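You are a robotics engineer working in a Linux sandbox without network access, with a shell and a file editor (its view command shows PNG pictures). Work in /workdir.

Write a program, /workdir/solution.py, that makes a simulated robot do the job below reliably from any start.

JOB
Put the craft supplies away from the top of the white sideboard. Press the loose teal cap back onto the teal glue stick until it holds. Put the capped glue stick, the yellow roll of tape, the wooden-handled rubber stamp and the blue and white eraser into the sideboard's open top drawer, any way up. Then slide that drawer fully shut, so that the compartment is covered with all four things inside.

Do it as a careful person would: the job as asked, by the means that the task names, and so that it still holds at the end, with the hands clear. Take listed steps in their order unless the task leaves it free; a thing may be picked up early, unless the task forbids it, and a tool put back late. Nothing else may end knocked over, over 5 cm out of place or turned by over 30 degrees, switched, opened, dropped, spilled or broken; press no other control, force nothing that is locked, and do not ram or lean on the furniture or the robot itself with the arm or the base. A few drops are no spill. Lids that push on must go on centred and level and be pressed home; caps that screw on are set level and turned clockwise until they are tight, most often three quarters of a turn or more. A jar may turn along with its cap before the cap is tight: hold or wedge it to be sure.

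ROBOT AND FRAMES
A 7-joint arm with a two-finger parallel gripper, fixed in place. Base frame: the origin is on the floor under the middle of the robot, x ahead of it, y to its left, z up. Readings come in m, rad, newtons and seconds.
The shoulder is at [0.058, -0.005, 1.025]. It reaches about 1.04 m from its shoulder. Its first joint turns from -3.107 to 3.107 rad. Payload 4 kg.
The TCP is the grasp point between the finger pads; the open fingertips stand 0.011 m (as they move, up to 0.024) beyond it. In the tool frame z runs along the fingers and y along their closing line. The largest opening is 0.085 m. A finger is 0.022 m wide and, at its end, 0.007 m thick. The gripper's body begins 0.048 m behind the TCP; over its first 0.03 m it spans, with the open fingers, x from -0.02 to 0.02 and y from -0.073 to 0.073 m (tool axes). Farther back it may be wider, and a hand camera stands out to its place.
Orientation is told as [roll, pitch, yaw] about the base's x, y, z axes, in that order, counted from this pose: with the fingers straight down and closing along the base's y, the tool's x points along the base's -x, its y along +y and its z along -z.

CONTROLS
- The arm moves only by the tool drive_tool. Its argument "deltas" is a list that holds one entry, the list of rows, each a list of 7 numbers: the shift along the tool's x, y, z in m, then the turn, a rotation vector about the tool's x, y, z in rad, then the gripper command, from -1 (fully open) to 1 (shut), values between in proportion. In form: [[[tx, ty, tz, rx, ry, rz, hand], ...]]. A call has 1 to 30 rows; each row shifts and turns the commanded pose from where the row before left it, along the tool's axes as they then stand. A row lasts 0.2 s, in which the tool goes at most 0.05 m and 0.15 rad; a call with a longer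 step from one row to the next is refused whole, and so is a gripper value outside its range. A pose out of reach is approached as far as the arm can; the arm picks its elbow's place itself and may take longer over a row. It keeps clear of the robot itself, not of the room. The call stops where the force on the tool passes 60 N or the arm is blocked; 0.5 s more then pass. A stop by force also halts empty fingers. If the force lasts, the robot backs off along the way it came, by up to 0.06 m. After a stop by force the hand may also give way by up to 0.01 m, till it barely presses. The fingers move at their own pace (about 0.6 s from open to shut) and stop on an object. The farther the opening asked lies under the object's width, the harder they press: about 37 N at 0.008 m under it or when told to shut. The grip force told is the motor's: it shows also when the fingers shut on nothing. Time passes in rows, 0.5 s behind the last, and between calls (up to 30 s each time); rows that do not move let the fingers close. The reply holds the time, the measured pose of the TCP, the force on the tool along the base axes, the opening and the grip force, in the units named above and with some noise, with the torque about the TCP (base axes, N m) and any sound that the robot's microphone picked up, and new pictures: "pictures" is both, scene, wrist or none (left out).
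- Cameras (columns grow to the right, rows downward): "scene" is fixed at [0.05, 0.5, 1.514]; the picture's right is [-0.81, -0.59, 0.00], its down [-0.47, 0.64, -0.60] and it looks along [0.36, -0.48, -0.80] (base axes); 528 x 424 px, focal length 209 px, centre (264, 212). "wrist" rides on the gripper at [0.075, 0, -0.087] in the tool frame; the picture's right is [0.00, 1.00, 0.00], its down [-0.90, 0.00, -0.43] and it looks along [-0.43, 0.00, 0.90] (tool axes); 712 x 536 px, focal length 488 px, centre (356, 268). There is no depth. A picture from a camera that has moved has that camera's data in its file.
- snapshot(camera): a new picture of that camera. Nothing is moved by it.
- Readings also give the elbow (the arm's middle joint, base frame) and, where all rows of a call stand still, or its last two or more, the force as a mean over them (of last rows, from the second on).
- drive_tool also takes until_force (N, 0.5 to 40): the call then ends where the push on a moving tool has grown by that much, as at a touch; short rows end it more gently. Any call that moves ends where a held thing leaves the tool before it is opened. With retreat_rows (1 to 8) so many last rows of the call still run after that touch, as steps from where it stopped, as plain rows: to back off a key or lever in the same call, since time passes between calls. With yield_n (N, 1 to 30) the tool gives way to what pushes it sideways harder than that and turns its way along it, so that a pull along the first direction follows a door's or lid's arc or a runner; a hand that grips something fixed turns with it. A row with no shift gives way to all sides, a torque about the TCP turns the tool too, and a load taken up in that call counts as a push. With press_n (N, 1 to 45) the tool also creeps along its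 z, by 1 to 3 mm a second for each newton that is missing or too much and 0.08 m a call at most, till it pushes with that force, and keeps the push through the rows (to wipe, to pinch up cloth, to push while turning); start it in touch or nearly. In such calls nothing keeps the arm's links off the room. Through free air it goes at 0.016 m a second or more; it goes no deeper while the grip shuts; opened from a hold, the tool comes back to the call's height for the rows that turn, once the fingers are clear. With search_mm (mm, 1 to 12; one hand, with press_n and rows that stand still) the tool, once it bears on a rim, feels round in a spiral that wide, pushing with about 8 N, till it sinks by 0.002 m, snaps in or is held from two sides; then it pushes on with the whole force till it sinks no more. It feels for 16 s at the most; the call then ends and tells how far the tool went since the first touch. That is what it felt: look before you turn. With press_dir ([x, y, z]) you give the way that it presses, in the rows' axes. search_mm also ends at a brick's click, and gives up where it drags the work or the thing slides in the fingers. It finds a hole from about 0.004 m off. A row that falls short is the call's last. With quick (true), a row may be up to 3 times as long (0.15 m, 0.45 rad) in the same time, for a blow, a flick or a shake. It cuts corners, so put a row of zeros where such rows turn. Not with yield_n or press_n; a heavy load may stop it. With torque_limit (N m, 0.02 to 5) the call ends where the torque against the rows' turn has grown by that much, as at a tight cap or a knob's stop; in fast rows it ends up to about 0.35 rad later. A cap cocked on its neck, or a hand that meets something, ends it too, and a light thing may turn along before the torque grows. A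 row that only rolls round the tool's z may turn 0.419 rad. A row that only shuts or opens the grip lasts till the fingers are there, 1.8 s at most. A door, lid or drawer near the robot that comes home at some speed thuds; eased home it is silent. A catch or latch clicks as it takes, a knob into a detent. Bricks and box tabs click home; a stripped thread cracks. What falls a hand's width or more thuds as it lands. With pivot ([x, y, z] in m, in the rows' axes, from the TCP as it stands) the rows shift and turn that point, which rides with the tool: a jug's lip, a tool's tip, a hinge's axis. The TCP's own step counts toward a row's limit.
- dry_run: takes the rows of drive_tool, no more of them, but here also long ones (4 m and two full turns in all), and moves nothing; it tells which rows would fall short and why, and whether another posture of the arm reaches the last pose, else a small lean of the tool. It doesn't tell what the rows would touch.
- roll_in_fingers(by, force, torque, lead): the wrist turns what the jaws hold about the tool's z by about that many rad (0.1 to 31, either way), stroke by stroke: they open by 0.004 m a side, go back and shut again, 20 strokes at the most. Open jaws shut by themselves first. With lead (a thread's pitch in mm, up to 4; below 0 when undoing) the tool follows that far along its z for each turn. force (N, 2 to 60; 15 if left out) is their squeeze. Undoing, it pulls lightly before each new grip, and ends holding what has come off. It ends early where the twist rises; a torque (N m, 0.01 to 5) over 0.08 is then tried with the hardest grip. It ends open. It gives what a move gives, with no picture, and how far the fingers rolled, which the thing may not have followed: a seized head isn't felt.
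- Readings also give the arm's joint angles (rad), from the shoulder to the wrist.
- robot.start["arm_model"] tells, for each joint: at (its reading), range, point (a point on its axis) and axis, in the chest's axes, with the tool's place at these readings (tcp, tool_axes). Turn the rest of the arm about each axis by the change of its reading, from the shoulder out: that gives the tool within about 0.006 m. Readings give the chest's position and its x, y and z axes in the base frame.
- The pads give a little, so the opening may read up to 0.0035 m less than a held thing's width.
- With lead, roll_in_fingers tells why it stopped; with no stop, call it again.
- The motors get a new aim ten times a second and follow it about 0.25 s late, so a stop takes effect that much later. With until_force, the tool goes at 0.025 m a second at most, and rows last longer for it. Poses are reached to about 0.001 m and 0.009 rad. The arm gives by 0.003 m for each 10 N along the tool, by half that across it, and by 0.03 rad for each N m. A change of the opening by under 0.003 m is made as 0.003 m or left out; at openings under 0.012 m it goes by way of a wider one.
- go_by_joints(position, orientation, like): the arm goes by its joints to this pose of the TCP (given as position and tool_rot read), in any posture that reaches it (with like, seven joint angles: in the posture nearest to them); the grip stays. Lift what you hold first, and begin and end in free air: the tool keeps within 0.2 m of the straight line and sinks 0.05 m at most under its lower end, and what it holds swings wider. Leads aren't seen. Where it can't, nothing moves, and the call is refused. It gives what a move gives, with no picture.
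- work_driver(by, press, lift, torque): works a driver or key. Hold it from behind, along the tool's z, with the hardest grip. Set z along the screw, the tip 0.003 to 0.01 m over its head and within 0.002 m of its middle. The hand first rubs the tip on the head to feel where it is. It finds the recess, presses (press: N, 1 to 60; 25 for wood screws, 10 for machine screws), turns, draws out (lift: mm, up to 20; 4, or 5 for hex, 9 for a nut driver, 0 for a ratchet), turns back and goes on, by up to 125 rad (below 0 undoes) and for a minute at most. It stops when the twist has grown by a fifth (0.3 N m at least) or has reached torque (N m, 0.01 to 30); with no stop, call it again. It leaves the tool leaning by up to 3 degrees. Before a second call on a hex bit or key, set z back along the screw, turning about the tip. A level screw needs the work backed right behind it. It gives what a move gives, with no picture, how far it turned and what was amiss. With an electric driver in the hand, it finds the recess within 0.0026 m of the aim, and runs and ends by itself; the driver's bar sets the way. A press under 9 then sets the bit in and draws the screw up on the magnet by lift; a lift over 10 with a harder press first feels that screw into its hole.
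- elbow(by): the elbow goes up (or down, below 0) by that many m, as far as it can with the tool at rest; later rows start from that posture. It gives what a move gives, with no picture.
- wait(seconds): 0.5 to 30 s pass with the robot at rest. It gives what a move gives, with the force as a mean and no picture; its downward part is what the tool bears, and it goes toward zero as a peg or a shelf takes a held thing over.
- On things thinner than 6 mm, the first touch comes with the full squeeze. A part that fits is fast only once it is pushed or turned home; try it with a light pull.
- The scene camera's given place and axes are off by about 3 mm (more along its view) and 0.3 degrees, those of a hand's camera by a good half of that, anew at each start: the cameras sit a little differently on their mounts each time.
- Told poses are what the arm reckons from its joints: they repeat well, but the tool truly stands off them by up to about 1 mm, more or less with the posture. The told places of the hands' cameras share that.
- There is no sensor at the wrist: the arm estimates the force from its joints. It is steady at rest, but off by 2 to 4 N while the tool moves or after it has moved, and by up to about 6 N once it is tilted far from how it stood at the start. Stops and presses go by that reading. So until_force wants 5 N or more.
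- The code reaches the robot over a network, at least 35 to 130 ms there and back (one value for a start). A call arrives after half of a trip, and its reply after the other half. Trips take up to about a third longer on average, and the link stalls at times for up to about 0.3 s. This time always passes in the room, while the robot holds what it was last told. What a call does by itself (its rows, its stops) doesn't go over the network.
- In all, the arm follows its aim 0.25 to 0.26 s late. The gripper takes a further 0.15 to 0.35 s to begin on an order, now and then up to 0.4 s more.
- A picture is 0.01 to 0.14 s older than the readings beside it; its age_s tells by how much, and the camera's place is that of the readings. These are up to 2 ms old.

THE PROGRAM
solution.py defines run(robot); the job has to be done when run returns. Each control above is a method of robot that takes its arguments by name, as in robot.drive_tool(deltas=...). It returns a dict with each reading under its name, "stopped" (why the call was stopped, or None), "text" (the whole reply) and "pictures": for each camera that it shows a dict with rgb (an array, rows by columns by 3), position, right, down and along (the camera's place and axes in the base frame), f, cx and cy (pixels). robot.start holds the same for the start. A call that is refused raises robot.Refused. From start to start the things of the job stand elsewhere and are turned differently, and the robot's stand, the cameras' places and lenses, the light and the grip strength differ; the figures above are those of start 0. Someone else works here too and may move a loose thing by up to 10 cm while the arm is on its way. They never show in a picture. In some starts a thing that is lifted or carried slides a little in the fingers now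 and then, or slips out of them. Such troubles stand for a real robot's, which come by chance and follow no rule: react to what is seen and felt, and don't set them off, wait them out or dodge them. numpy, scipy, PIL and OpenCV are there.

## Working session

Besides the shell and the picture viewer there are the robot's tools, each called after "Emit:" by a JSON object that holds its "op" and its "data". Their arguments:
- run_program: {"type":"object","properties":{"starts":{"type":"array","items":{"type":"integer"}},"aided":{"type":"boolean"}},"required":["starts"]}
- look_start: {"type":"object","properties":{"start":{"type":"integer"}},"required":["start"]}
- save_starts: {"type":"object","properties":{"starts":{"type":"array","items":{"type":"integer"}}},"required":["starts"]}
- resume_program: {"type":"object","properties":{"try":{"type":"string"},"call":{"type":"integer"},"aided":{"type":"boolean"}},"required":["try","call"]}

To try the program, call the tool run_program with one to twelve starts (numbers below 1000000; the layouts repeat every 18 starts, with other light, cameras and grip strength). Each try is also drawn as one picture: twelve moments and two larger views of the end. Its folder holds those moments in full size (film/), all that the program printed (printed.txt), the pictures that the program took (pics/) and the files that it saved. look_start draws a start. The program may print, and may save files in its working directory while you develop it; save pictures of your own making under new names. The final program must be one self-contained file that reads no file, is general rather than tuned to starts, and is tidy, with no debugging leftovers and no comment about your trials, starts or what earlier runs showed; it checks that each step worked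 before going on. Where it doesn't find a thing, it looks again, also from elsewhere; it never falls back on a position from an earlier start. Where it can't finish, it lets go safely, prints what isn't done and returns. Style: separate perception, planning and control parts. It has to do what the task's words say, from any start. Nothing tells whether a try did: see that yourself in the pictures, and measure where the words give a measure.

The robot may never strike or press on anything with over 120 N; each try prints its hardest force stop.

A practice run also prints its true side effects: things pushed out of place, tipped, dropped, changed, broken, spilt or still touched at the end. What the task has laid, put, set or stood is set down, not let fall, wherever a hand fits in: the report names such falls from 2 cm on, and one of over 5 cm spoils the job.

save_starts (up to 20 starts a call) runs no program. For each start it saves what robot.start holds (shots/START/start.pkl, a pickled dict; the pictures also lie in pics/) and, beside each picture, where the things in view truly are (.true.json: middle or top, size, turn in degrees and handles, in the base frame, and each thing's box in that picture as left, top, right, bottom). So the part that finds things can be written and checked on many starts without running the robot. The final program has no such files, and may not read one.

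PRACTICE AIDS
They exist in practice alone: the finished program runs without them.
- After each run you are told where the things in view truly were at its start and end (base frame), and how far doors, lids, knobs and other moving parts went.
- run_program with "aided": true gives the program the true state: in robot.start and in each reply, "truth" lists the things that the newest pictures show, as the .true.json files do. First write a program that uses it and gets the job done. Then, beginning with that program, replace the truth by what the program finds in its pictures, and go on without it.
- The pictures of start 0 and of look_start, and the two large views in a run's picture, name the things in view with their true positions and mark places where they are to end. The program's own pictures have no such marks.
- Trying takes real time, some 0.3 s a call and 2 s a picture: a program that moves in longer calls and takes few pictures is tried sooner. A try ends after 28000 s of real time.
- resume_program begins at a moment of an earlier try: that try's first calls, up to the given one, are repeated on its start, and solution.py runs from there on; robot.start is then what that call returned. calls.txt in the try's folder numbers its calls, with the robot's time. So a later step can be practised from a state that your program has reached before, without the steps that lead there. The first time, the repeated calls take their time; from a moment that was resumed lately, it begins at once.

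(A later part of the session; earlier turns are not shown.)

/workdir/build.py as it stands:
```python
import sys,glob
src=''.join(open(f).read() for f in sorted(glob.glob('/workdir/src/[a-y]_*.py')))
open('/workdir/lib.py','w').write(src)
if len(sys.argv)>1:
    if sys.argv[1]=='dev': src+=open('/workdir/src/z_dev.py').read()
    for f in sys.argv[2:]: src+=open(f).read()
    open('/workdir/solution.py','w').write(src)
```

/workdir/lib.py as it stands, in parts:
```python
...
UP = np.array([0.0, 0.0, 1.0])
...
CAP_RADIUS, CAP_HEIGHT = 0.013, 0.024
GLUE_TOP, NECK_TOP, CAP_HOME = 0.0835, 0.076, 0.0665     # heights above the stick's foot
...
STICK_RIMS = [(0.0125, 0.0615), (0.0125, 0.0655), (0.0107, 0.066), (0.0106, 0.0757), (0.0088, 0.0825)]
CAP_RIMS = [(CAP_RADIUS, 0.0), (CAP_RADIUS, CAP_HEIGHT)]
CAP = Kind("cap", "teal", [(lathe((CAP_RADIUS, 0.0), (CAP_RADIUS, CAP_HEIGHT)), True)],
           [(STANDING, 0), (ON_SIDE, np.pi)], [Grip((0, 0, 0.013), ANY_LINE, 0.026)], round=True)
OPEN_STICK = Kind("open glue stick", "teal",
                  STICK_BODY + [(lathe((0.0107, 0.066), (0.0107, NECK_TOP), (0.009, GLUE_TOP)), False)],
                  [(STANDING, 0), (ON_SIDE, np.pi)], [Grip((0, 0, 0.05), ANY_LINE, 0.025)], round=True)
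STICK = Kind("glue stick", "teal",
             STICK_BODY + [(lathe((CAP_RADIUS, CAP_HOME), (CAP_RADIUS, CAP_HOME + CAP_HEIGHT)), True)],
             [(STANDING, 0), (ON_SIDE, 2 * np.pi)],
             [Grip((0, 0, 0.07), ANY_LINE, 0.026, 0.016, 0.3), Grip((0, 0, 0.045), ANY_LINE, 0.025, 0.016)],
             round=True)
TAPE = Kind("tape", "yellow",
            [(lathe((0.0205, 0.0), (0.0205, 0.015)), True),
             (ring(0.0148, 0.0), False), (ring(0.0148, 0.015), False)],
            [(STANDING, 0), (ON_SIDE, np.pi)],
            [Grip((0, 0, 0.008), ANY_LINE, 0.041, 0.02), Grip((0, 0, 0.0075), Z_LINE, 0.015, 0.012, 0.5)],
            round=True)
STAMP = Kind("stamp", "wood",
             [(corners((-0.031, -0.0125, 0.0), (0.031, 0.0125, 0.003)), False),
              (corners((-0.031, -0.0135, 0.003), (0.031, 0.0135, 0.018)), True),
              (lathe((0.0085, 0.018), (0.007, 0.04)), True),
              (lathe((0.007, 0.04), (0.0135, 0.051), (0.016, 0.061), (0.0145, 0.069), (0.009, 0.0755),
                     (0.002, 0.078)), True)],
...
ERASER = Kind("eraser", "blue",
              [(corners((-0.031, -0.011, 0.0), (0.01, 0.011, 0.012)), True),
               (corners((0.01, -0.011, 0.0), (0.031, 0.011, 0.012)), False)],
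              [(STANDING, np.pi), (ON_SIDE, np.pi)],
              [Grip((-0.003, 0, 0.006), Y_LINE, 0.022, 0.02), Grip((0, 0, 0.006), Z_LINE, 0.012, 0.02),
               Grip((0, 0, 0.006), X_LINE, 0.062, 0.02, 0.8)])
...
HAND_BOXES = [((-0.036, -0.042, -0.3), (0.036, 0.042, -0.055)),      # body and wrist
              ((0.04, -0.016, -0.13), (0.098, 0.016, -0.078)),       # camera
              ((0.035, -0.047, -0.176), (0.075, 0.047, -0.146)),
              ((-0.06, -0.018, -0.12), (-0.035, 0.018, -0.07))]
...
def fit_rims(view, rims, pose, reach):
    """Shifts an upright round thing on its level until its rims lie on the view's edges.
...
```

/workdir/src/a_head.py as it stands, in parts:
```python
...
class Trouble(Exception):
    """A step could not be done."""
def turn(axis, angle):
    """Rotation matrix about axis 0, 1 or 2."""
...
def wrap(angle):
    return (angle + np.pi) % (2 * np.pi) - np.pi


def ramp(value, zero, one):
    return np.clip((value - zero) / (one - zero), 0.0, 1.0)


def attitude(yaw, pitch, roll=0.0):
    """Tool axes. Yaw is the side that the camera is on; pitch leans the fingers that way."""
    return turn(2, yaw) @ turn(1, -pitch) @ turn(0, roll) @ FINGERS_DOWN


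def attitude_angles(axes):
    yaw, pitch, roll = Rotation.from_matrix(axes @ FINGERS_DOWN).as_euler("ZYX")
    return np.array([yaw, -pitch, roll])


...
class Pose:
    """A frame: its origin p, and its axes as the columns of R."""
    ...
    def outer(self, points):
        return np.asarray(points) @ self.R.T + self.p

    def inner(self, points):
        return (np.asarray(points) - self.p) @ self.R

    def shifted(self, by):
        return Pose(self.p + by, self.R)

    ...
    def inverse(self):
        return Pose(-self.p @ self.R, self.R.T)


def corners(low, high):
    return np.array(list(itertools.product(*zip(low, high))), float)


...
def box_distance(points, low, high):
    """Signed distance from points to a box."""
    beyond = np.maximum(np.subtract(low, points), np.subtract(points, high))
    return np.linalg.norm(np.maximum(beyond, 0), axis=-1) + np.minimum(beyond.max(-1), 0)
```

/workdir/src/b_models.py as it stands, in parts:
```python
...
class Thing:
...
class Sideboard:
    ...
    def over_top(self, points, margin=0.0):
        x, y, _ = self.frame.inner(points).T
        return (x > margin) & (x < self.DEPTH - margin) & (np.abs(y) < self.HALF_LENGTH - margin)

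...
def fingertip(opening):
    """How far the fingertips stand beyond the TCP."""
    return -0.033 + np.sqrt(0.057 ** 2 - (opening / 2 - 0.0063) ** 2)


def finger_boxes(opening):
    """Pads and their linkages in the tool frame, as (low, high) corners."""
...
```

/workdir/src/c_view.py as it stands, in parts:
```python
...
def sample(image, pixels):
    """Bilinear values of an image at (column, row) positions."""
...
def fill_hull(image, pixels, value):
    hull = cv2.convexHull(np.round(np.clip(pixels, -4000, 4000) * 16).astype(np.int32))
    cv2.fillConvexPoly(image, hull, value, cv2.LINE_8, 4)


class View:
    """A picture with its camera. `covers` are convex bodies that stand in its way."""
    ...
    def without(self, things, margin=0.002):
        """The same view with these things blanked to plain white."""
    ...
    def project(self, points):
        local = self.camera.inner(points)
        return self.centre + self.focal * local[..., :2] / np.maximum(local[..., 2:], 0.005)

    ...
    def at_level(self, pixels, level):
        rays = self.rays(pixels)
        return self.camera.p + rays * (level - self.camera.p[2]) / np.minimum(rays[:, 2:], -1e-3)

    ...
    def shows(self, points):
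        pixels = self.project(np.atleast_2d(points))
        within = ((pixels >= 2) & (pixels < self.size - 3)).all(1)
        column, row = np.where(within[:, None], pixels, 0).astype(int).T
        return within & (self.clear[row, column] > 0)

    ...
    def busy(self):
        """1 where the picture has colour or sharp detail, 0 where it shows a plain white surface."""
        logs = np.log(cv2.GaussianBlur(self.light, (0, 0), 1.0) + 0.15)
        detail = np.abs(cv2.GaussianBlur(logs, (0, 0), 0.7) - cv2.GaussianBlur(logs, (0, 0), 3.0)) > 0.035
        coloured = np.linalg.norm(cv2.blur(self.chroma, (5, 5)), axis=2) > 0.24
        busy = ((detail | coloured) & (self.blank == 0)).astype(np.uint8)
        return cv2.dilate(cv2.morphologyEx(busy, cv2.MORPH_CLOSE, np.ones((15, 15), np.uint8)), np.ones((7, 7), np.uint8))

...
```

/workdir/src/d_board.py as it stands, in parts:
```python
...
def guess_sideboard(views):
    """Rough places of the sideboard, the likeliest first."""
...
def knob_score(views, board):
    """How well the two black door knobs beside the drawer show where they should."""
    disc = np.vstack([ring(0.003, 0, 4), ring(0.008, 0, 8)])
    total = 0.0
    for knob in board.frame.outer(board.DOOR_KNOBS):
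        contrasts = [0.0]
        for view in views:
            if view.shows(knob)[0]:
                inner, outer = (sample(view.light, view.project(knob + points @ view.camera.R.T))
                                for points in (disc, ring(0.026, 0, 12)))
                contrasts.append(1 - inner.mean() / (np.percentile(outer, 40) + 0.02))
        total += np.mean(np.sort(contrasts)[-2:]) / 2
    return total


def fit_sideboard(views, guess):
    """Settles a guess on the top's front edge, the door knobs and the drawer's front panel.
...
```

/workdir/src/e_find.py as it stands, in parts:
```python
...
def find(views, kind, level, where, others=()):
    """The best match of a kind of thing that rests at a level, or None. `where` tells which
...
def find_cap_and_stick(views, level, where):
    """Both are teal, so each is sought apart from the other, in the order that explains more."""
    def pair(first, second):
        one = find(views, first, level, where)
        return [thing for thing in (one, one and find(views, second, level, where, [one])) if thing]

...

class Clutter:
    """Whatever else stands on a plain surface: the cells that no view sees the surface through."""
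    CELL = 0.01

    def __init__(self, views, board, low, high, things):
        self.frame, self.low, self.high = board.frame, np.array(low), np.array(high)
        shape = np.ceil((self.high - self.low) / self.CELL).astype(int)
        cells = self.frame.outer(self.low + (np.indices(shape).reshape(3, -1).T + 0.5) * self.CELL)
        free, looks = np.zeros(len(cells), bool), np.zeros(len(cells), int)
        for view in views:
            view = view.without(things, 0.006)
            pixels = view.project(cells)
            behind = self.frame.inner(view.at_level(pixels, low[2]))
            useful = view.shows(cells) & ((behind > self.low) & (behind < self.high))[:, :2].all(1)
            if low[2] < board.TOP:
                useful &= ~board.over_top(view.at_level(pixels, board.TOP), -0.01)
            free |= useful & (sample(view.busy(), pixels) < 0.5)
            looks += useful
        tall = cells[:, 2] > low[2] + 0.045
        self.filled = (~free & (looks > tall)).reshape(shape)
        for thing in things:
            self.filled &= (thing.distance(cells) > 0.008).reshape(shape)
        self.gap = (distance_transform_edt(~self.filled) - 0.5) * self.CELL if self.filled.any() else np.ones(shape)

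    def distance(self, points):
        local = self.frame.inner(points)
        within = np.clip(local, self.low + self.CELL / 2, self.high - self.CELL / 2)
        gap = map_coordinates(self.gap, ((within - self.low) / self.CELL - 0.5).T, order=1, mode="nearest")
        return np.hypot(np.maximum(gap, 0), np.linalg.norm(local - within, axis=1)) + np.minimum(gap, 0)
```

View /workdir/v/a.png

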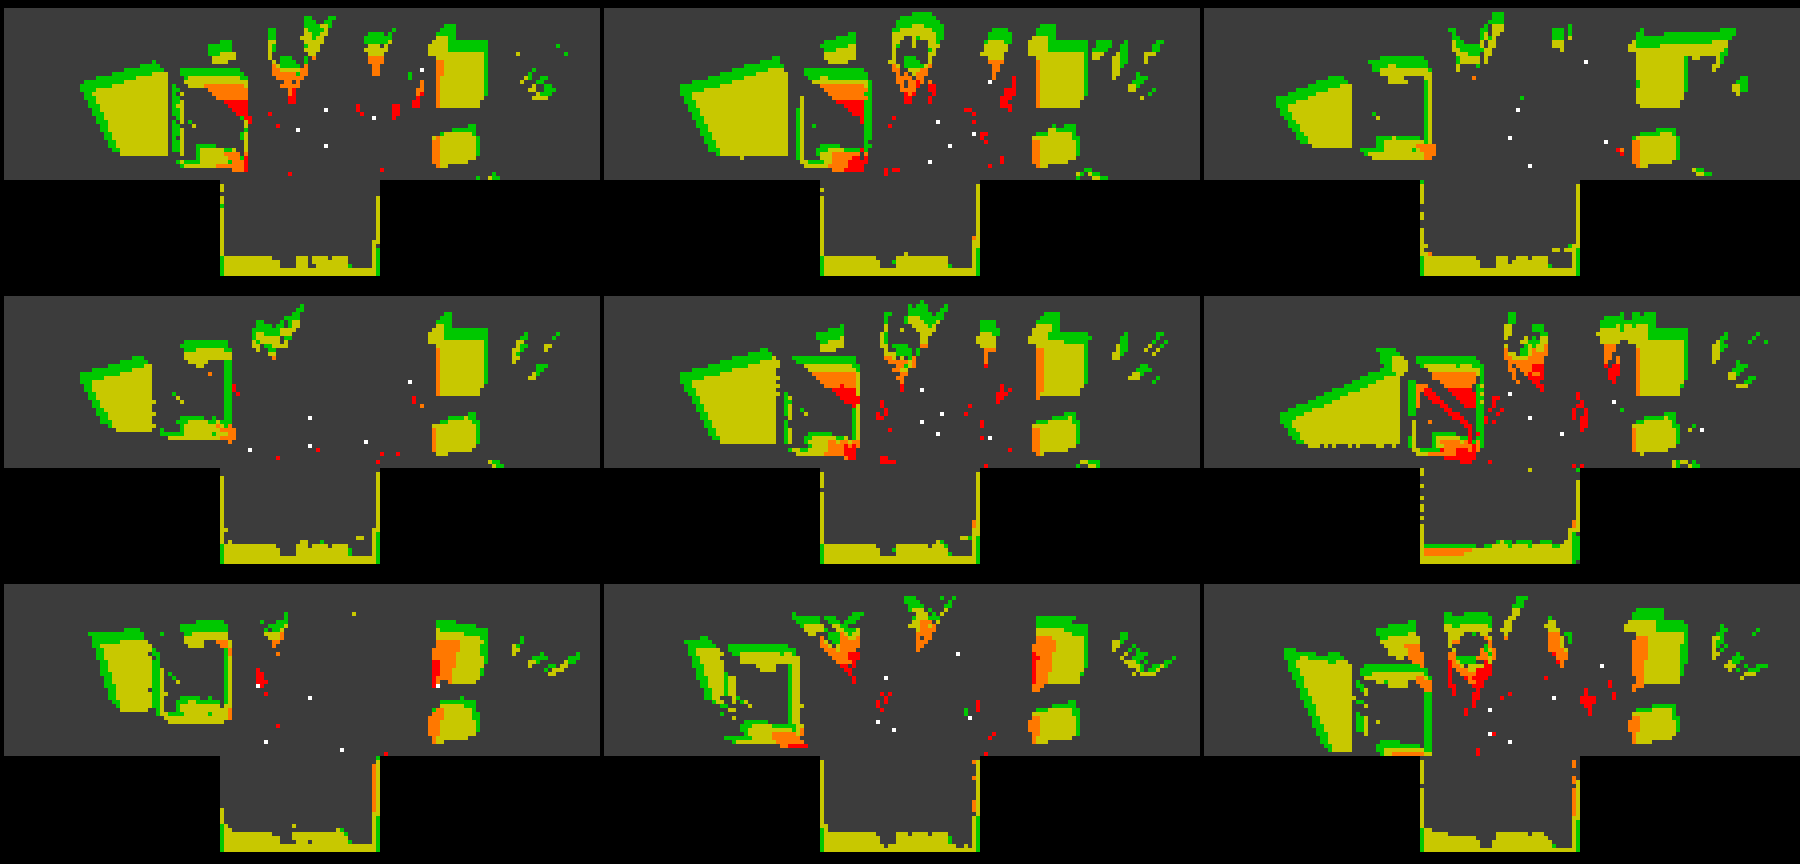

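```bash
cd /workdir && python - <<'E'
s=open('src/e_find.py').read()
i=s.index('class Clutter')
s=s[:i]+'''class Clutter:
    """Whatever else stands on a plain surface: the cells that no view sees the surface through.
    Pictures from above tell little of heights, so all counts as low, but as tall behind `back`."""
    CELL, LOW_CELLS = 0.01, 4

    def __init__(self, views, board, low, high, things, back=np.inf):
        self.frame, self.low, self.high = board.frame, np.array(low), np.array(high)
        shape = np.round((self.high - self.low) / self.CELL).astype(int)
        grid = np.indices((*shape[:2], self.LOW_CELLS)).reshape(3, -1).T
        cells = self.frame.outer(self.low + (grid + 0.5) * self.CELL)
        free, seen = np.zeros((2, len(cells)), bool)
        for view in views:
            pixels = view.project(cells)
            behind = self.frame.inner(view.at_level(pixels, low[2]))
            useful = view.shows(cells) & ((behind > self.low) & (behind < self.high))[:, :2].all(1)
            if low[2] < board.TOP:
                useful &= ~board.over_top(view.at_level(pixels, board.TOP), -0.01)
            free |= useful & (sample(view.without(things, 0.008).busy(), pixels) < 0.5)
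            seen |= useful
        for thing in things:
            free |= thing.distance(cells) < 0.012
        filled = np.zeros(shape, bool)
        filled[..., :self.LOW_CELLS] = np.logical_and.accumulate((seen & ~free).reshape(*shape[:2], -1), axis=2)
        tall = self.low[0] + np.arange(shape[0]) * self.CELL > back
        filled[tall] = filled[tall][..., :1]
        self.gap = (distance_transform_edt(~filled) - 0.7) * self.CELL if filled.any() else np.ones(shape)

    def distance(self, points):
        local = self.frame.inner(points)
        within = np.clip(local, self.low + self.CELL / 2, self.high - self.CELL / 2)
        gap = map_coordinates(self.gap, ((within - self.low) / self.CELL - 0.5).T, order=1, mode="nearest")
        return gap + np.linalg.norm(local - within, axis=1)
'''
open('src/e_find.py','w').write(s)
E
cat > src/g_plan.py <<'E'


# ======================================================================================
# Planning
# ======================================================================================

WIDE_OPEN = 0.085
HAND_LENGTH, WRIST_REACH = 0.3095, (0.27, 0.722)
PITCHES = np.arange(-0.25, 0.91, 0.1)
TIP_CLEARANCE = 0.003


def skin(low, high, spacing):
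    """Points on the faces of a box."""
    counts = np.ceil(np.subtract(high, low) / spacing).astype(int) + 1
    grid = np.indices(counts).reshape(3, -1).T
    grid = grid[((grid == 0) | (grid == counts - 1)).any(1)]
    return np.add(low, grid / (counts - 1) * np.subtract(high, low))


def hand_points(opening, held=None):
    """Points on the hand, and on a thing that it holds, in the tool frame."""
    bodies = [skin(*box, 0.014) for box in finger_boxes(opening)] + [skin(*box, 0.03) for box in HAND_BOXES]
    return np.vstack(bodies + ([held.pose.outer(held.kind.points)[::2]] if held else []))


class Reach:
    """What the arm can do, judged from its shoulder."""

    def __init__(self, shoulder):
        self.shoulder = shoulder

    def bearing(self, point):
        return float(np.arctan2(point[1] - self.shoulder[1], point[0] - self.shoulder[0]))

    def swing(self, pose):
        """How far the camera is turned from the arm's outer side."""
        return float(wrap(attitude_angles(pose.R)[0] - self.bearing(pose.p)))

    def strain(self, *poses):
        """0 for easy poses, rising toward the arm's limits, infinite beyond them."""
        worst = 0.0
        for pose in poses:
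            wrist = pose.p - HAND_LENGTH * pose.R[:, 2] - self.shoulder
            stretch = np.linalg.norm(wrist)
            swing = abs(wrap(np.arctan2(pose.R[1, 0], pose.R[0, 0]) - self.bearing(pose.p)))
            if not WRIST_REACH[0] < stretch < WRIST_REACH[1] or swing > 2.3 or np.hypot(*wrist[:2]) < 0.18:
                return np.inf
            worst = max(worst, 0.25 * swing ** 2 + 1.5 * ramp(stretch, 0.69, 0.722) + ramp(stretch, 0.33, 0.27))
        return worst

    def between(self, start, goal, step, swing=None):
        """Poses along a straight line; the hand turns the way that keeps its wrist off its limit."""
        first, last = attitude_angles(start.R), attitude_angles(goal.R)
        bearing = self.bearing(start.p)
        first[0] = bearing + (self.swing(start) if swing is None else swing)
        last[0] = bearing + wrap(self.bearing(goal.p) - bearing) + self.swing(goal)
        turning = np.abs(last - first).sum() / min(3.5 * step + 0.02, 0.135)
        count = max(1, int(np.ceil(max(np.linalg.norm(goal.p - start.p) / step, turning))))
        return [Pose(start.p + (goal.p - start.p) * share, attitude(*(first + (last - first) * share)))
                for share in np.arange(1, count + 1) / count]

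    def through(self, stops, step):
        return [pose for a, b in zip(stops, stops[1:]) for pose in self.between(a, b, step)]


class Surroundings:
    """Everything that the hand has to keep clear of."""

    def __init__(self, board, clutter, things):
        self.board, self.clutter, self.things = board, clutter, things
        front, (rail, rail_top) = board.panel, board.RAIL
        self.body = ((0, -board.HALF_LENGTH, 0), (board.DEPTH, board.HALF_LENGTH, board.TOP))
        self.drawer = [((front, -board.HALF_PANEL, board.PANEL_FOOT), (front + 0.03, board.HALF_PANEL, board.PANEL_TOP)),
                       ((front, board.HALF_FLOOR, board.PANEL_FOOT), (0, rail + 0.01, rail_top + 0.01)),
                       ((front, -rail - 0.01, board.PANEL_FOOT), (0, -board.HALF_FLOOR, rail_top + 0.01))]
        # Lamps, jars and the like stand along the back of the top and at its ends, and may overhang.
        self.unseen = [((0.36, -1, 0), (1, 1, 1.1)), ((0, -1, 1.0), (1, -0.54, 1.3)), ((0, 0.4, 0), (1, 1, 1.1))]

    def crowding(self, poses, points, spare=None):
        """0 where points of the tool frame keep a good gap along these poses; about 10 at a touch."""
        def closeness(distances, gap):
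            return max(0.0, 1 - float(distances.min()) / gap) ** 2

        world = np.vstack([pose.outer(points) for pose in poses])
        local = self.board.frame.inner(world)
        lift = [0, 0, 0.025 if local[:, 2].min() > self.board.TOP - 0.004 else 0.0]
        cost = 10 * closeness(box_distance(local + lift, *self.body), 0.025)
        cost += sum(10 * closeness(box_distance(local, *box), 0.025) for box in self.drawer)
        cost += sum(2 * closeness(box_distance(local, *box), 0.04) for box in self.unseen)
        high = world[:, 2] > self.board.TOP + 0.055
        cost += sum(4 * closeness(clutter.distance(world) + 0.008 * high, 0.02) for clutter in self.clutter)
        for thing in self.things:
            near = world[np.abs(world - thing.middle).max(1) < 0.08]
            if thing is not spare and len(near):
                cost += 10 * closeness(thing.distance(near), 0.016)
        return cost


def cheapest(choices, more_cost, count=6):
    """The best few of (cost, choice) pairs, once a dearer, never negative cost is added."""
    best = []
    for cost, choice in sorted(choices, key=lambda pair: pair[0]):
        if cost == np.inf or len(best) == count and cost >= best[-1][0]:
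            break
        best = sorted(best + [(cost + more_cost(choice), choice)], key=lambda pair: pair[0])[:count]
    return [choice for cost, choice in best if cost < np.inf]


@dataclass
class Grasp:
    pose: Pose
    width: float
    opening: float

    @property
    def hover(self):
        return self.pose.shifted(0.065 * UP - 0.045 * self.pose.R[:, 2])


def grasp_pose(point, level, yaw, pitch, grip):
    """The tool pose whose pads hold a point well without touching the surface below."""
    axes, tip = attitude(yaw, pitch), fingertip(grip.width)
    lowest = level + TIP_CLEARANCE + tip * np.cos(pitch) + 0.011 * abs(np.sin(pitch))
    height = max(point[2] + (tip - grip.depth) * np.cos(pitch), lowest)
    pad = np.array([(x, 0, tip - z) for x in np.linspace(-0.011, 0.011, 23) for z in np.linspace(0, 0.037, 38)]) @ axes.T
    level_with = np.exp(-((pad[:, 2] + height - point[2]) / 0.002) ** 2) + 1e-12
    return Pose(np.array([*(point[:2] - level_with @ pad[:, :2] / level_with.sum()), height]), axes)


def plan_grasps(thing, reach, surroundings, purpose=lambda pose: 0.0):
    """Good ways to take a thing. `purpose` tells what a grasp costs for what is to follow."""
    choices, level = [], thing.foot
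    for grip in thing.kind.grips:
        point, lines = thing.pose.outer(grip.point), grip.lines @ thing.pose.R.T
        slopes = np.abs(lines[:, 2])
        for closing in lines[slopes <= min(slopes.min() + 0.05, 0.35)]:
            for side, pitch in itertools.product((-1, 1), PITCHES):
                yaw = np.arctan2(closing[1], closing[0]) + side * np.pi / 2
                pose = grasp_pose(point, level, yaw, pitch, grip)
                for spare, tight in ((0.026, 0.0), (0.014, 0.6)):
                    grasp = Grasp(pose, grip.width, min(grip.width + spare, WIDE_OPEN))
                    choices.append((grip.cost + tight + 3 * (pitch - 0.3) ** 2 + reach.strain(pose, grasp.hover)
                                    + purpose(pose), grasp))

    def crowding(grasp):
        way = [grasp.hover] + reach.between(grasp.hover, grasp.pose, 0.02)
        knock = max(0.0, 1 - thing.distance(grasp.pose.outer(PALM)).min() / 0.008)
        return surroundings.crowding(way, hand_points(grasp.opening), thing) + 10 * knock
    return cheapest(choices, crowding)


PALM = skin((-0.02, -0.02, -0.05), (0.02, 0.02, -0.048), 0.005)


def plan_set_downs(held, width, tool, spots, reach, surroundings, tilts=(0.0,)):
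    """Good tool poses at which a held thing just rests on one of the (point, cost) spots."""
    _, pitch, _ = attitude_angles(tool.R)
    body, choices = held.pose.outer(held.kind.points), []
    pads = np.vstack([corners(*box) for box in finger_boxes(width)])
    for yaw, tilt in itertools.product(np.arange(24) * np.pi / 12, tilts):
        if PITCHES[0] - 0.2 <= pitch + tilt <= PITCHES[-1] + 0.1:
            axes = attitude(yaw, pitch + tilt)
            under = axes @ held.middle
            under[2] = min((body @ axes[2]).min(), (pads @ axes[2]).min())
            for point, cost in spots:
                pose = Pose(point - under, axes)
                choices.append((cost + 8 * abs(tilt - tilts[0]) + reach.strain(pose), pose))
    points = hand_points(min(width + 0.02, WIDE_OPEN), held)

    def crowding(pose):
        drop = max(surroundings.board.TOP + 0.03 - pose.p[2], 0.06)
        way = [pose.shifted(UP * height) for height in np.arange(0.002, drop + 0.02, 0.02)]
        return surroundings.crowding(way, points) + reach.strain(way[-1]) - min(reach.strain(way[-1]), 1.0)
    return cheapest(choices, crowding)


def drawer_spots(board):
    xs, ys = np.arange(board.panel + 0.09, -0.03, 0.02), np.arange(-0.16, 0.161, 0.02)
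    return [(board.frame.outer([x, y, board.FLOOR]), 30 * (x - board.panel / 2 - 0.03) ** 2 + 3 * y ** 2)
            for x in xs for y in ys]


def plan_route(start, goal, points, reach, surroundings, carrying):
    """Stops from start to goal: up, across and down. A held thing goes low, and over the top
    or the drawer all the way."""
    board, routes = surroundings.board, []
    a, b = board.frame.inner([start.p, goal.p])
    for height in board.TOP + np.arange(0.025 if carrying else 0.06, 0.3, 0.02):
        first, last = (pose.shifted(UP * max(0.0, height - pose.outer(points)[:, 2].min())) for pose in (start, goal))
        stops = [start, first, last, goal]
        if carrying and a[0] > 0.03 > b[0]:
            crossing = a[1] + (b[1] - a[1]) * (a[0] - 0.03) / (a[0] - b[0])
            if abs(crossing) > 0.15:
                via = board.frame.outer([0.03, np.clip(crossing, -0.15, 0.15), max(first.p[2], last.p[2])])
                stops.insert(2, Pose(via, reach.between(first, last, 1.0)[0].R))
        routes.append((6 * (height - board.TOP), stops))

    def crowding(stops):
        way = reach.through(stops[1:-1], 0.02)
        return surroundings.crowding(way, points) + min(reach.strain(*way), 20.0)
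    return cheapest(routes, crowding, 1)[0]


def viewpoint(target, heading, distance, pitch, mount, reach):
    """A tool pose from which the wrist camera, mounted so, looks at a point."""
    choices = []
    for more_pitch, more_distance, share in itertools.product((0, 0.1, 0.2, 0.3, -0.1, -0.2), (0, -0.04), (0.5, 1.0)):
        axes = attitude(heading + share * wrap(reach.bearing(target) - heading), pitch + more_pitch)
        pose = Pose(target - axes @ (mount.R[:, 2] * (distance + more_distance) + mount.p), axes)
        stretch = np.linalg.norm(pose.p - HAND_LENGTH * axes[:, 2] - reach.shoulder)
        choices.append((abs(more_pitch) - 3 * more_distance + 0.2 * share + 30 * max(0, stretch - 0.69), pose))
    return min(choices, key=lambda pair: pair[0])[1]


def plan_pushes(board, reach):
    """Ways to push the drawer shut with the fingertips, as lists of tool poses from just before
    its front panel to home. The hand leans more as it nears the top's edge."""
    def pose(x, y, yaw, pitch):
        axes = attitude(board.heading + yaw, pitch)
        pads = np.vstack([corners(*box) for box in finger_boxes(0.0)[::3]]) @ axes.T
        front = (pads @ board.frame.R[:, 0]).max()
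        return Pose(board.frame.outer([x - front, y, 0.735]) - axes[:, 2] * [0, 0, fingertip(0.0)], axes)

    choices = []
    for y, yaw, pitch in itertools.product((0, -0.05, 0.05, -0.1, 0.1, -0.16, 0.16), (0, -0.3, 0.3), (0.3, 0.2, 0.4)):
        way = [pose(board.panel - 0.02, y, yaw, pitch)]
        way += [pose(x, y, yaw, np.interp(x, (-0.24, -0.07), (pitch, 0.7)))
                for x in np.arange(board.FACE, board.panel, -0.03)[::-1]]
        choices.append((4 * abs(y) + abs(yaw) + abs(pitch - 0.3) + min(reach.strain(*way), 50.0), way))
    return cheapest(choices, lambda way: 0.0, 12)
E
cat > src/h_arm.py <<'E'


# ======================================================================================
# Control
# ======================================================================================

class Stopped(Trouble):
    """A move did not run to its end."""


class Arm:
    """Drives the tool through poses, and keeps track of the pose that it was last told."""
    FAST, CAREFUL, SLOW = 0.04, 0.022, 0.008    # step of one row

    def __init__(self, robot):
        self.robot, self.reading = robot, robot.start
        self.aim, self.asked, self.heard = self.pose, WIDE_OPEN, ""
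        self.reach = Reach(np.add(robot.start["chest position"], robot.start["arm_model"]["point"][1]))
        self.mount = self.pose.inverse() @ self.view().camera

    @property
    def pose(self):
        angles = Rotation.from_euler("xyz", self.reading["tool_rot"])
        return Pose(np.array(self.reading["position"], float), angles.as_matrix() @ np.diag([-1.0, 1.0, -1.0]))

    @property
    def width(self):
        return float(self.reading["grip_width"])

    @property
    def force(self):
        return np.array(self.reading.get("mean force", self.reading["wrist_force"]), float)

    def view(self, camera="wrist", held=None):
        """The newest picture of a camera, with the fingers and what they hold marked as in the way."""
        covers = [corners(*box) for box in finger_boxes(self.width)]
        covers += [held.pose.outer(held.kind.points)] if held else []
        return View(self.reading["pictures"][camera], [self.pose.outer(body) for body in covers])

    def rows(self, poses):
        hand = float(np.clip(1 - 2 * self.asked / WIDE_OPEN, -1, 1))
        steps = [before.inverse() @ after for before, after in zip([self.aim] + poses, poses)]
        return [[*step.p.tolist(), *Rotation.from_matrix(step.R).as_rotvec().tolist(), hand] for step in steps]

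    def drive(self, poses, rest=0, pictures="none", **limits):
        """Goes through the poses and rests for some rows. Tells why it was stopped, if it was."""
        poses = poses + [poses[-1] if poses else self.aim] * rest
        while poses:
            batch, poses = poses[:30], poses[30:]
            self.reading = self.robot.drive_tool(deltas=[self.rows(batch)],
                                                 pictures="none" if poses else pictures, **limits)
            self.heard += str(self.reading.get("heard") or "")
            self.aim = self.pose if self.reading["stopped"] else batch[-1]
            if self.reading["stopped"]:
                return self.reading["stopped"]
        return None

    def go(self, *stops, step=FAST, pictures="none"):
        """Goes through free air by straight lines, and makes sure that it has arrived."""
        for _ in range(3):
            why = self.drive(self.reach.through([self.aim, *stops], step), 2, pictures)
            if why:
                raise Stopped(why)
            miss = self.pose.inverse() @ stops[-1]
            if np.linalg.norm(miss.p) < 0.003 and Rotation.from_matrix(miss.R).magnitude() < 0.02:
                return
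            self.aim, stops = self.pose, stops[-1:]
        if np.linalg.norm(miss.p) > 0.008:
            raise Stopped("the arm fell short of a pose")

    def look(self, held=None):
        self.drive([], 1, "wrist")
        return self.view(held=held)

    def can_do(self, stops):
        """Whether the arm could go through these poses."""
        way = self.reach.through([self.aim, *stops], 0.05)
        way = way[::-max(1, int(np.ceil(len(way) / 28)))][::-1]
        try:
            return not self.robot.dry_run(deltas=[self.rows(way)])["would fall short"]
        except self.robot.Refused:
            return False

    def set_fingers(self, opening, pictures="none"):
        self.asked = opening
        self.drive([], 5, pictures)

    def feel(self, by, force):
        """Moves slowly by a shift until something resists. Tells whether something did."""
        return bool(self.drive(self.reach.between(self.aim, self.aim.shifted(by), 0.005), until_force=force))

    def unwind(self, goal):
        """Leaves the start pose: swings clear of the robot's own mast, then turns the hand outward."""
        bearing, joint = self.reach.bearing(self.aim.p), self.reading["joint angles"][6]
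        axis, angle = Pose(self.reach.shoulder, np.eye(3)), np.clip(bearing, -0.9, 0.9) - bearing
        shares = np.linspace(0, 1, int(np.ceil(abs(angle) / 0.08)) + 1)[1:]
        self.drive([Pose(axis.p, turn(2, angle * share)) @ axis.inverse() @ self.aim for share in shares])
        self.drive(self.reach.between(self.aim, goal, self.FAST, joint + wrap(self.reach.swing(self.aim) - joint)))
E
cat > src/i_job.py <<'E'


# ======================================================================================
# The job
# ======================================================================================

class Job:
    TRIES = 6

    def __init__(self, robot):
        self.arm = Arm(robot)
        self.reach = self.arm.reach
        self.board, self.clutter = None, []
        self.things = {}                # where each kind was last seen or put
        self.held, self.held_width = None, 0.0      # what is in the fingers, in the tool frame
        self.capped = self.shut = False

    # ---- Looking ---------------------------------------------------------------------

    @property
    def kinds(self):
        return ([STICK] if self.capped else [CAP, OPEN_STICK]) + [TAPE, STAMP, ERASER]

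    @property
    def surroundings(self):
        return Surroundings(self.board, self.clutter, list(self.things.values()))

    def stowed(self, kind):
        return kind in self.things and self.things[kind].foot < self.board.TOP - 0.1

    def viewpoint(self, x, y, z, distance, pitch):
        return viewpoint(self.board.frame.outer([x, y, z]), self.board.heading, distance, pitch, self.arm.mount, self.reach)

    def look_from(self, pose):
        self.travel(pose, pictures="wrist")
        return self.arm.view(held=self.held)

    def find_sideboard(self):
        """Guesses its place from all pictures so far and checks the guess from above the drawer."""
        views = [self.arm.view("scene"), self.arm.view()]
        for attempt, aside in enumerate((0, 0, 0.7, -0.7, 0, 1.4, -1.4, 0)):
            self.board = guess_sideboard(views)[0]
            pose = self.viewpoint(-0.1, 0, 0.75, 0.5, 0.55)
            bearing = np.clip(self.reach.bearing(pose.p) + aside, -1.7, 1.7)
            radius = np.clip(np.hypot(*(pose.p - self.reach.shoulder)[:2]), 0.33, 0.45 if aside else 0.55)
            pose = Pose(self.reach.shoulder + turn(2, bearing) @ [radius, 0, pose.p[2] - self.reach.shoulder[2]],
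                        turn(2, aside) @ pose.R)
            try:
                if attempt == 0:
                    self.arm.unwind(pose)
                self.arm.go(pose, pictures="wrist")
                views.append(self.arm.view())
            except Stopped:
                views.append(self.arm.look())
            self.board, plainness = max((fit_sideboard(views[2:], guess) for guess in guess_sideboard(views)[:3]),
                                        key=lambda fit: fit[1])
            if plainness > 0.35:
                return views[-1]
        raise Trouble("the sideboard and its open drawer were not found")

    def survey(self, drawer_view=None, shift=0.0):
        """Looks over the whole top, and finds what is on it."""
        board = self.board
        sides = np.array([0.15, -0.08, -0.31]) + shift
        if board.frame.inner(self.arm.pose.p)[1] < sides[1]:
            sides = sides[::-1]
        views = [self.look_from(self.viewpoint(0.13, y, board.TOP, 0.43, 0.75 - 2 * abs(shift))) for y in sides]
        if drawer_view:
            views.append(drawer_view)
            board = self.board = fit_sideboard(views, board)[0]

        def on_top(point):
            return board.over_top(point, -0.02)

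        wanted = [kind for kind in self.kinds if not self.stowed(kind) and not (self.held and self.held.kind is kind)]
        found = find_cap_and_stick(views, board.TOP, on_top) if CAP in wanted and OPEN_STICK in wanted else []
        found += [find(views, kind, board.TOP, on_top, found) for kind in wanted if kind not in [t.kind for t in found]]
        found = [thing for thing in found if thing]
        self.things = {kind: thing for kind, thing in self.things.items() if kind not in wanted}
        self.things.update({thing.kind: thing for thing in found})
        if drawer_view:
            self.clutter = [
                Clutter(views, board, (0.012, -0.74, board.TOP), (0.442, 0.74, board.TOP + 0.22), found, back=0.28),
                Clutter(views, board, (board.panel + 0.03, -0.2, board.FLOOR), (0, 0.2, board.FLOOR + 0.07), [])]

    def inspect_drawer(self, side=0.0):
        """Looks into the drawer and notes what is in it."""
        board = self.board
        views = [self.look_from(self.viewpoint(x, y + side, board.FLOOR, 0.46, pitch))
                 for x, y, pitch in ((-0.1, 0.07, 0.45), (-0.06, -0.07, 0.6))]
        for view in views:
            fill_hull(view.clear, view.project(board.frame.outer(corners((0, -0.4, board.TOP), (0.3, 0.4, board.TOP)))), 0)
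        for kind in self.kinds:
            if self.stowed(kind) or kind not in self.things and not (self.held and self.held.kind is kind):
                self.things.pop(kind, None)
                thing = find(views, kind, board.FLOOR, board.over_drawer, self.things.values())
                if thing:
                    self.things[kind] = thing

    def locate(self, kind):
        """A thing's place; one that is missing is sought on the top and in the drawer, from several sides."""
        for look in (self.survey, self.inspect_drawer, lambda: self.survey(shift=0.12),
                     lambda: self.survey(shift=-0.1), lambda: self.inspect_drawer(0.06)):
            if kind not in self.things:
                look()
        if kind not in self.things:
            raise Missing(f"the {kind.name} was not found")
        return self.things[kind]

    def refresh(self, views, wanted):
        """Finds again in close views what lies nearby, since things may have been moved.
        Gives the wanted kind, if these views show it."""
        for kind in sorted(self.things, key=lambda other: other is not wanted):
            old, level = self.things[kind], self.things[kind].foot
            others = [thing for thing in self.things.values() if thing is not old]
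            if any(view.camera.inner(old.middle)[2] < 0.35 for view in views):
                new = find(views, kind, level, lambda point: np.linalg.norm(point - old.middle) < 0.13, others)
                if new and (kind is wanted or new.likeness > 0.62 and np.linalg.norm(new.middle - old.middle) > 0.01):
                    self.things[kind] = new
                elif kind is wanted:
                    del self.things[kind]
        return self.things.get(wanted)

    # ---- Moving things ---------------------------------------------------------------

    def route(self, goal):
        points = hand_points(max(self.arm.width, self.arm.asked), self.held)
        return plan_route(self.arm.aim, goal, points, self.reach, self.surroundings, bool(self.held))[1:]

    def travel(self, goal, pictures="none"):
        try:
            self.arm.go(*self.route(goal), step=Arm.CAREFUL if self.held else Arm.FAST, pictures=pictures)
        finally:
            self.check_hold()

    def check_hold(self):
        if self.held and self.arm.width < min(0.5 * self.held_width, 0.009):
            name, self.held = self.held.kind.name, None
            self.arm.asked = WIDE_OPEN
            raise Trouble(f"the {name} slipped out of the fingers")

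    def pick(self, kind, purpose=lambda pose: 0.0):
        """Takes a thing, after a close look at it. The fingers end shut on it, at its place."""
        arm, thing = self.arm, self.locate(kind)
        arm.asked = WIDE_OPEN
        for _ in range(4):
            grasps = plan_grasps(thing, self.reach, self.surroundings, purpose)
            grasp = next((g for g in grasps if arm.can_do(self.route(g.hover) + [g.pose])), None)
            if not grasp:
                raise Trouble(f"the {kind.name} is out of reach")
            if np.linalg.norm(grasp.hover.p - arm.pose.p) < 0.012 and thing.likeness > 1:
                break
            before, thing = thing, self.refresh([self.look_from(grasp.hover)], kind)
            if not thing:
                raise Trouble(f"the {kind.name} is not where it was")
            if np.linalg.norm(thing.middle - before.middle) < 0.012:
                break
        else:
            raise Trouble(f"the {kind.name} was not seen twice at one place")
        grasps = plan_grasps(thing, self.reach, self.surroundings,
                             lambda pose: purpose(pose) + 0.3 * np.linalg.norm(pose.R - grasp.pose.R))
        grasp = grasps[0] if grasps else grasp
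        arm.asked = grasp.opening
        arm.go(grasp.hover, step=Arm.CAREFUL)
        near = grasp.pose.shifted(0.25 * (grasp.hover.p - grasp.pose.p))
        arm.go(near, step=Arm.CAREFUL)
        if arm.feel(grasp.pose.p - near.p, 8) and np.linalg.norm(arm.pose.p - grasp.pose.p) > 0.004:
            del self.things[kind]
            raise Trouble(f"the fingers met something on their way to the {kind.name}")
        arm.set_fingers(0.0, "wrist")
        del self.things[kind]
        if not -0.006 < arm.width - grasp.width < 0.004:
            raise Trouble(f"the fingers did not close on the {kind.name} as they should")
        in_hand = arm.pose.inverse() @ thing.pose
        off_middle = (arm.pose.inner(thing.middle) - grasp.pose.inner(thing.middle) * [0, 1, 0])[1]
        self.held, self.held_width = Thing(kind, in_hand.shifted([0, -off_middle, 0])), arm.width

    def set_down(self, spots, tilts=(0.0,)):
        """Lowers the held thing onto the best of the spots until it rests, and lets go."""
        arm = self.arm
        poses = plan_set_downs(self.held, self.held_width, arm.aim, spots, self.reach, self.surroundings, tilts)
        pose = next((p for p in poses if arm.can_do(self.route(p))), None)
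        if not pose:
            raise Trouble(f"there is no room to put the {self.held.kind.name} down")
        self.travel(pose.shifted(0.03 * UP))
        for _ in range(3):
            height = arm.pose.p[2]
            arm.feel(UP * (pose.p[2] - 0.012 - height), 6)
            self.check_hold()
            if arm.pose.p[2] < pose.p[2] + 0.004 or height - arm.pose.p[2] < 0.002:
                break
        self.let_go()

    def let_go(self):
        arm = self.arm
        if self.held:
            self.things[self.held.kind] = Thing(self.held.kind, arm.pose @ self.held.pose)
        self.held, arm.aim = None, arm.pose
        arm.set_fingers(min(arm.width + 0.02, WIDE_OPEN))
        rise = max(self.board.TOP + 0.11 - arm.pose.p[2], 0.07)
        arm.drive(self.reach.between(arm.aim, arm.aim.shifted(0.04 * UP), Arm.SLOW))
        arm.go(arm.aim.shifted((rise - 0.04) * UP))

    def stow(self, kind):
        if not self.held:
            self.locate(kind)
            if self.stowed(kind):
                return
            self.pick(kind)
        self.set_down(drawer_spots(self.board), (0.0, -0.15) if self.held.kind.high[2] < 0.03 else (0.0,))

    # ---- The cap ---------------------------------------------------------------------

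    def measure_stick(self, tool):
        """The middle of the stick's neck rim, from two close views with the tool turned so."""
        arm, rough = self.arm, self.things[OPEN_STICK]
        over = Pose(rough.pose.outer([0, 0, GLUE_TOP + 0.014]) - tool @ self.held.pose.p, tool)
        back = -0.03 * np.cross(tool[:, 1], UP) * np.sign(np.cross(tool[:, 1], UP) @ tool[:, 0])
        views = [self.look_from(over.shifted(back + side * tool[:, 1])) for side in (0.04, -0.04)]
        stick = self.refresh(views, OPEN_STICK)
        if not stick or not stick.upright or np.linalg.norm(stick.middle - rough.middle) > 0.012:
            return None
        across, through = np.zeros((3, 3)), np.zeros(3)
        for view in views:
            pose, plainness = fit_rims(view, STICK_RIMS, stick.pose, 0.005)
            ray = pose.outer([0, 0, NECK_TOP]) - view.camera.p
            square = np.eye(3) - np.outer(ray, ray) / (ray @ ray)
            across, through = across + square, through + square @ view.camera.p
        return np.linalg.solve(across, through)

    def cap_stick(self):
        arm, stick = self.arm, self.locate(OPEN_STICK)

        def over_stick(pose):
            _, pitch, _ = attitude_angles(pose.R)
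            there = Pose(stick.pose.p + (GLUE_TOP + 0.04) * UP, attitude(self.reach.bearing(stick.pose.p), pitch))
            return self.reach.strain(there) + 6 * (pitch - 0.35) ** 2

        self.pick(CAP, over_stick)
        gripped, at_grip = View(arm.reading["pictures"]["wrist"]), arm.pose
        standing, _ = fit_rims(gripped, CAP_RIMS, at_grip @ self.held.pose, 0.005)
        self.held.pose = at_grip.inverse() @ standing
        _, pitch, roll = attitude_angles(at_grip.R)
        for attempt in range(7):
            tool = attitude(self.reach.bearing(self.locate(OPEN_STICK).pose.p), pitch, roll)
            rim = self.measure_stick(tool)
            if rim is None:
                continue
            level = rim[2] - NECK_TOP
            top = standing.outer([0, 0, CAP_HEIGHT])
            top = gripped.at_level(gripped.project(top), level + CAP_HEIGHT)[0]
            foot = at_grip.inner(top - CAP_HEIGHT * UP)
            if self.seat_cap(tool, foot, rim):
                break
        else:
            raise Trouble("the cap would not go onto the stick")
        self.press_cap(foot, rim)

    def seat_cap(self, tool, foot, rim):
        arm = self.arm
        self.travel(Pose(rim + 0.024 * UP - tool @ foot, tool))
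        for height in (0.018, 0.012, 0.007, 0.002, -0.004):
            miss = (rim + height * UP) - arm.pose.outer(foot)
            arm.drive([arm.aim.shifted(miss * share) for share in (0.5, 1.0)], 1)
            self.check_hold()
        if arm.pose.outer(foot)[2] < rim[2] - 0.0022:
            return True
        arm.drive(self.reach.between(arm.aim, arm.aim.shifted(0.025 * UP), Arm.SLOW))
        return False

    def press_cap(self, foot, rim):
        arm = self.arm
        arm.heard = ""
        arm.feel(-0.03 * UP, 18)
        tool = arm.pose
        arm.drive(self.reach.between(arm.aim, arm.aim.shifted(0.02 * UP), Arm.SLOW))
        self.held = Thing(STICK, tool.inverse() @ self.things.pop(OPEN_STICK).pose)
        self.capped = True

    # ---- The drawer ------------------------------------------------------------------

    def shut_drawer(self):
        arm, board = self.arm, self.board
        arm.asked = 0.0
        way = next((w for w in plan_pushes(board, self.reach) if arm.can_do(self.route(w[0]) + w[1:])), None)
        if not way:
            raise Trouble("the drawer's front is out of reach")
        self.travel(way[0])
        arm.drive(self.reach.through(way[:-1], Arm.SLOW))
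        met = arm.feel(way[-1].p - arm.aim.p + 0.02 * board.frame.R[:, 0], 15)
        left = (way[-1].p - arm.pose.p) @ board.frame.R[:, 0]
        self.shut = met and left < 0.008
        arm.go(arm.aim.shifted(-0.06 * board.frame.R[:, 0]), step=Arm.CAREFUL)
        arm.go(arm.aim.shifted(0.2 * UP))

    # ---- All of it -------------------------------------------------------------------

    def persist(self, step, *arguments):
        for attempt in range(self.TRIES):
            try:
                return step(*arguments)
            except Trouble as trouble:
                print(f"Trying again: {trouble}.")
                self.let_go()
        raise Trouble("gave up")

    def run(self):
        self.survey(self.find_sideboard())
        self.persist(self.cap_stick)
        for kind in self.kinds:
            self.persist(self.stow, kind)
        self.inspect_drawer()
        self.shut_drawer()


class Missing(Trouble):
    """A thing is nowhere to be seen."""


def run(robot):
    Job(robot).run()
E
cat > src/z_dev.py <<'E'


# ---- development logging ----
import pickle as _pickle, sys as _sys, time as _time, traceback as _tb
np.set_printoptions(suppress=True,linewidth=200,precision=4)
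_LOG=[]; _F=open('trace.txt','w'); _STATE={'n':0}
def _say(*a): print(*a,file=_F,flush=True)
def _short(x):
    if isinstance(x,Thing): return f"<{x.kind.name} {np.round(x.middle,4).tolist()} up{x.pose.R[2,2]:.2f} L{x.likeness:.2f}>"
    if isinstance(x,Kind): return x.name
    if isinstance(x,Pose): return f"<{np.round(x.p,4).tolist()} {np.round(attitude_angles(x.R),2).tolist()}>"
    if isinstance(x,Sideboard): return f"<board {np.round(x.numbers,3).tolist()}>"
    if isinstance(x,Grasp): return f"<grasp {_short(x.pose)} {x.width} {x.opening:.3f}>"
    if isinstance(x,(tuple,list)): return '['+' '.join(_short(y) for y in x[:2])+(' ..' if len(x)>2 else '')+']'
    if isinstance(x,np.ndarray): return str(np.round(x,4).tolist()) if x.size<7 else 'arr'
    if isinstance(x,(float,np.floating)): return f"{x:.4g}"
    if isinstance(x,(str,int,bool,np.bool_)) or x is None: return str(x)
    return '_'
def _traced(f,name,args=True):
    def g(*a,**k):
        if args: _say(f">{name}",' '.join(_short(x) for x in a))
        try: r=f(*a,**k)
        except Exception as e: _say(f"!{name} {type(e).__name__} {e}"); raise
        if r is not None or not args: _say(f"={name}",_short(r))
        return r
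    return g
for _n in ('find','fit_sideboard','fit_rims','plan_grasps','plan_set_downs','fit_held_cap','cap_is_inverted'):
    if _n in globals(): globals()[_n]=_traced(globals()[_n],_n,False)
for _n,_f in list(vars(Job).items()):
    if callable(_f) and not _n.startswith('_') and _n not in ('stowed','viewpoint','route','check_hold','look_from','persist','travel','in_hand'): setattr(Job,_n,_traced(_f,_n))
Arm.can_do=_traced(Arm.can_do,'can_do',False)
class _Robot:
    def __init__(s,r): s._r=r; s.start=r.start; s.Refused=r.Refused; _LOG.append(('start',r.start))
    def __getattr__(s,n):
        def f(**k):
            r=getattr(s._r,n)(**k); _STATE['n']+=1
            if n=='dry_run':
                if r['would fall short']: _say('  dry',r['text'][:200].replace('\n',' '))
            elif 'position' in r:
                _say(f"  #{_STATE['n']} {n if n!='drive_tool' else len(k['deltas'][0])} t{r['time']} p{r['position']} w{r['grip_width']} F{r.get('mean force',r['wrist_force'])} q{np.round(r['joint angles'],1).tolist()}",*[f"{a}={b}" for a,b in k.items() if a not in('deltas','pictures')],r['stopped'] or '',r.get('heard') or '',f"PIC{len(_LOG)}" if r.get('pictures') else '')
            if r.get('pictures'): _LOG.append((_STATE['n'],r))
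            return r
        return f
_run=run
def run(robot):
    try: _run(_Robot(robot))
    except Exception: _say(_tb.format_exc()); print(_tb.format_exc()[-400:])
    finally: _pickle.dump(_LOG,open('log.pkl','wb'))
E
sed -i 's/total += np.mean(np.sort(contrasts)\[-2:\]) \/ 2/total += max(contrasts) \/ 2/' src/d_board.py
python build.py dev && python -c "import solution"; grep -n "fall short" -r runs/00*/printed.txt | head -3
```

```text
runs/003_start2/printed.txt:3:{'stopped': None, 'text': 'would fall short: row 2 (row 2: joint 6 at its end (1 is at the shoulder); short by 0.258 m and 0.0 rad; no clear posture reaches the last pose from here)', 'would fall short': 'row 2 (row 2: joint 6 at its end (1 is at the shoulder); short by 0.258 m and 0.0 rad; no clear posture reaches the last pose from here)', 'truth': [{'name': 'glue stick', 'centre': [0.686, 0.237, 0.842], 'size': [0.025, 0.025, 0.084], 'yaw': -101.0, 'tilt': 0, 'foot_top_z': [0.8, 0.883]}, {'name': 'washi tape roll', 'centre': [0.897, 0.041, 0.807], 'size': [0.042, 0.04, 0.015], 'yaw': -6.0, 'tilt': 0, 'foot_top_z': [0.8, 0.815]}, {'name': 'top sideboard drawer inside', 'top': [0.58, 0.27, 0.576], 'size': [0.404, 0.359], 'yaw': -90.0}, {'name': 'rubber stamp', 'centre': [0.81, -0.151, 0.839], 'size': [0.062, 0.032, 0.078], 'yaw': 100.0, 'tilt': 0, 'foot_top_z': [0.8, 0.878], 'handles': [[0.81, -0.151, 0.861]]}, {'name': 'eraser', 'centre': [0.722, 0.092, 0.806], 'size': [0.062, 0.022, 0.012], 'yaw': 46.0, 'tilt': 0, 'foot_top_z': [0.8, 0.812]}, {'name': 'top sideboard drawer', 'centre': [0.518, 0.27, 0.628], 'handles': [[0.346, 0.27, 0.66]], 'moves': 'slides', 'axis': [-1.0, 0.0, 0.0], 'now': 0.28, 'shut_open': [0.0, 0.348]}, {'name': 'glue stick cap', 'centre': [0.73, 0.157, 0.812], 'size': [0.026,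 0.026, 0.024], 'yaw': 0.0, 'tilt': 0, 'foot_top_z': [0.8, 0.824]}], 'pictures': {}}
```

Emit:
{"op": "run_program", "data": {"starts": [0], "aided": true}}

```text
start 0: the program ran to its end; ended at 21 s after 6 calls; force stops 0; side effects: none; picture: runs/009_start0/film.png
truly, at the start (base frame, m): glue stick middle [0.823, 0.212, 0.842], turned 88.0 degrees; washi tape roll middle [0.767, 0.284, 0.807], turned -105.0 degrees; top sideboard drawer inside top [0.58, 0.27, 0.576], turned -90.0 degrees; rubber stamp middle [0.798, 0.094, 0.839], turned 67.0 degrees; eraser middle [0.921, -0.029, 0.806], turned 137.0 degrees; top sideboard drawer middle [0.518, 0.27, 0.628], slid to 0.28 (shut 0.0, open 0.348); sponge middle [0.728, -0.11, 0.816]
truly, at the end (base frame, m): glue stick middle [0.823, 0.212, 0.842], turned 88.0 degrees; washi tape roll middle [0.767, 0.284, 0.807], turned -105.0 degrees; top sideboard drawer inside top [0.58, 0.27, 0.576], turned -90.0 degrees; rubber stamp middle [0.798, 0.094, 0.839], turned 67.0 degrees; eraser middle [0.921, -0.029, 0.806], turned 137.0 degrees; top sideboard drawer middle [0.518, 0.27, 0.628], slid to 0.28 (shut 0.0, open 0.348); sponge middle [0.728, -0.11, 0.816]; glue stick cap middle [0.73, 0.207, 0.812], turned 0.0 degrees; art brush middle [0.972, 0.101, 0.924], turned 94.0 degrees; Advent journal cover middle [0.938, -0.131, 0.819], turned to -0.0 degrees (shut 0.0, open 175.0); Advent journal middle [0.938, -0.129, 0.81], turned -90.0 degrees; tall glass middle [0.986, 0.086, 0.875], turned 0.0 degrees
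truly, parts that move: top sideboard drawer slides from 0 (shut) to 348 (open) mm: 280 at the start, 280 to 280 on the way, 280 at the end; kitchen scale tare button slides from 0 (shut) to 2 (open) mm: -0 at the start, -0 to -0 on the way, -0 at the end; water mister trigger turns from 0 (shut) to 20 (open) degrees: -0 at the start, -0 to -0 on the way, -0 at the end; Advent journal cover turns from 0 (shut) to 175 (open) degrees: -0 at the start, -0 to -0 on the way, -0 at the end
 g
    try: r=f(*a,**k)
           ~^^^^^^^^
  File "solution.py", line 1016, in can_do
    return not self.robot.dry_run(deltas=[self.rows(way)])["would fall short"]
               ~~~~~~~~~~~~~~~~~~^^^^^^^^^^^^^^^^^^^^^^^^^
  File "solution.py", line 1393, in f
    if r['would fall short']: _say('  dry',r['text'][:200].replace('\n',' '))
       ~^^^^^^^^^^^^^^^^^^^^
KeyError: 'would fall short'
```

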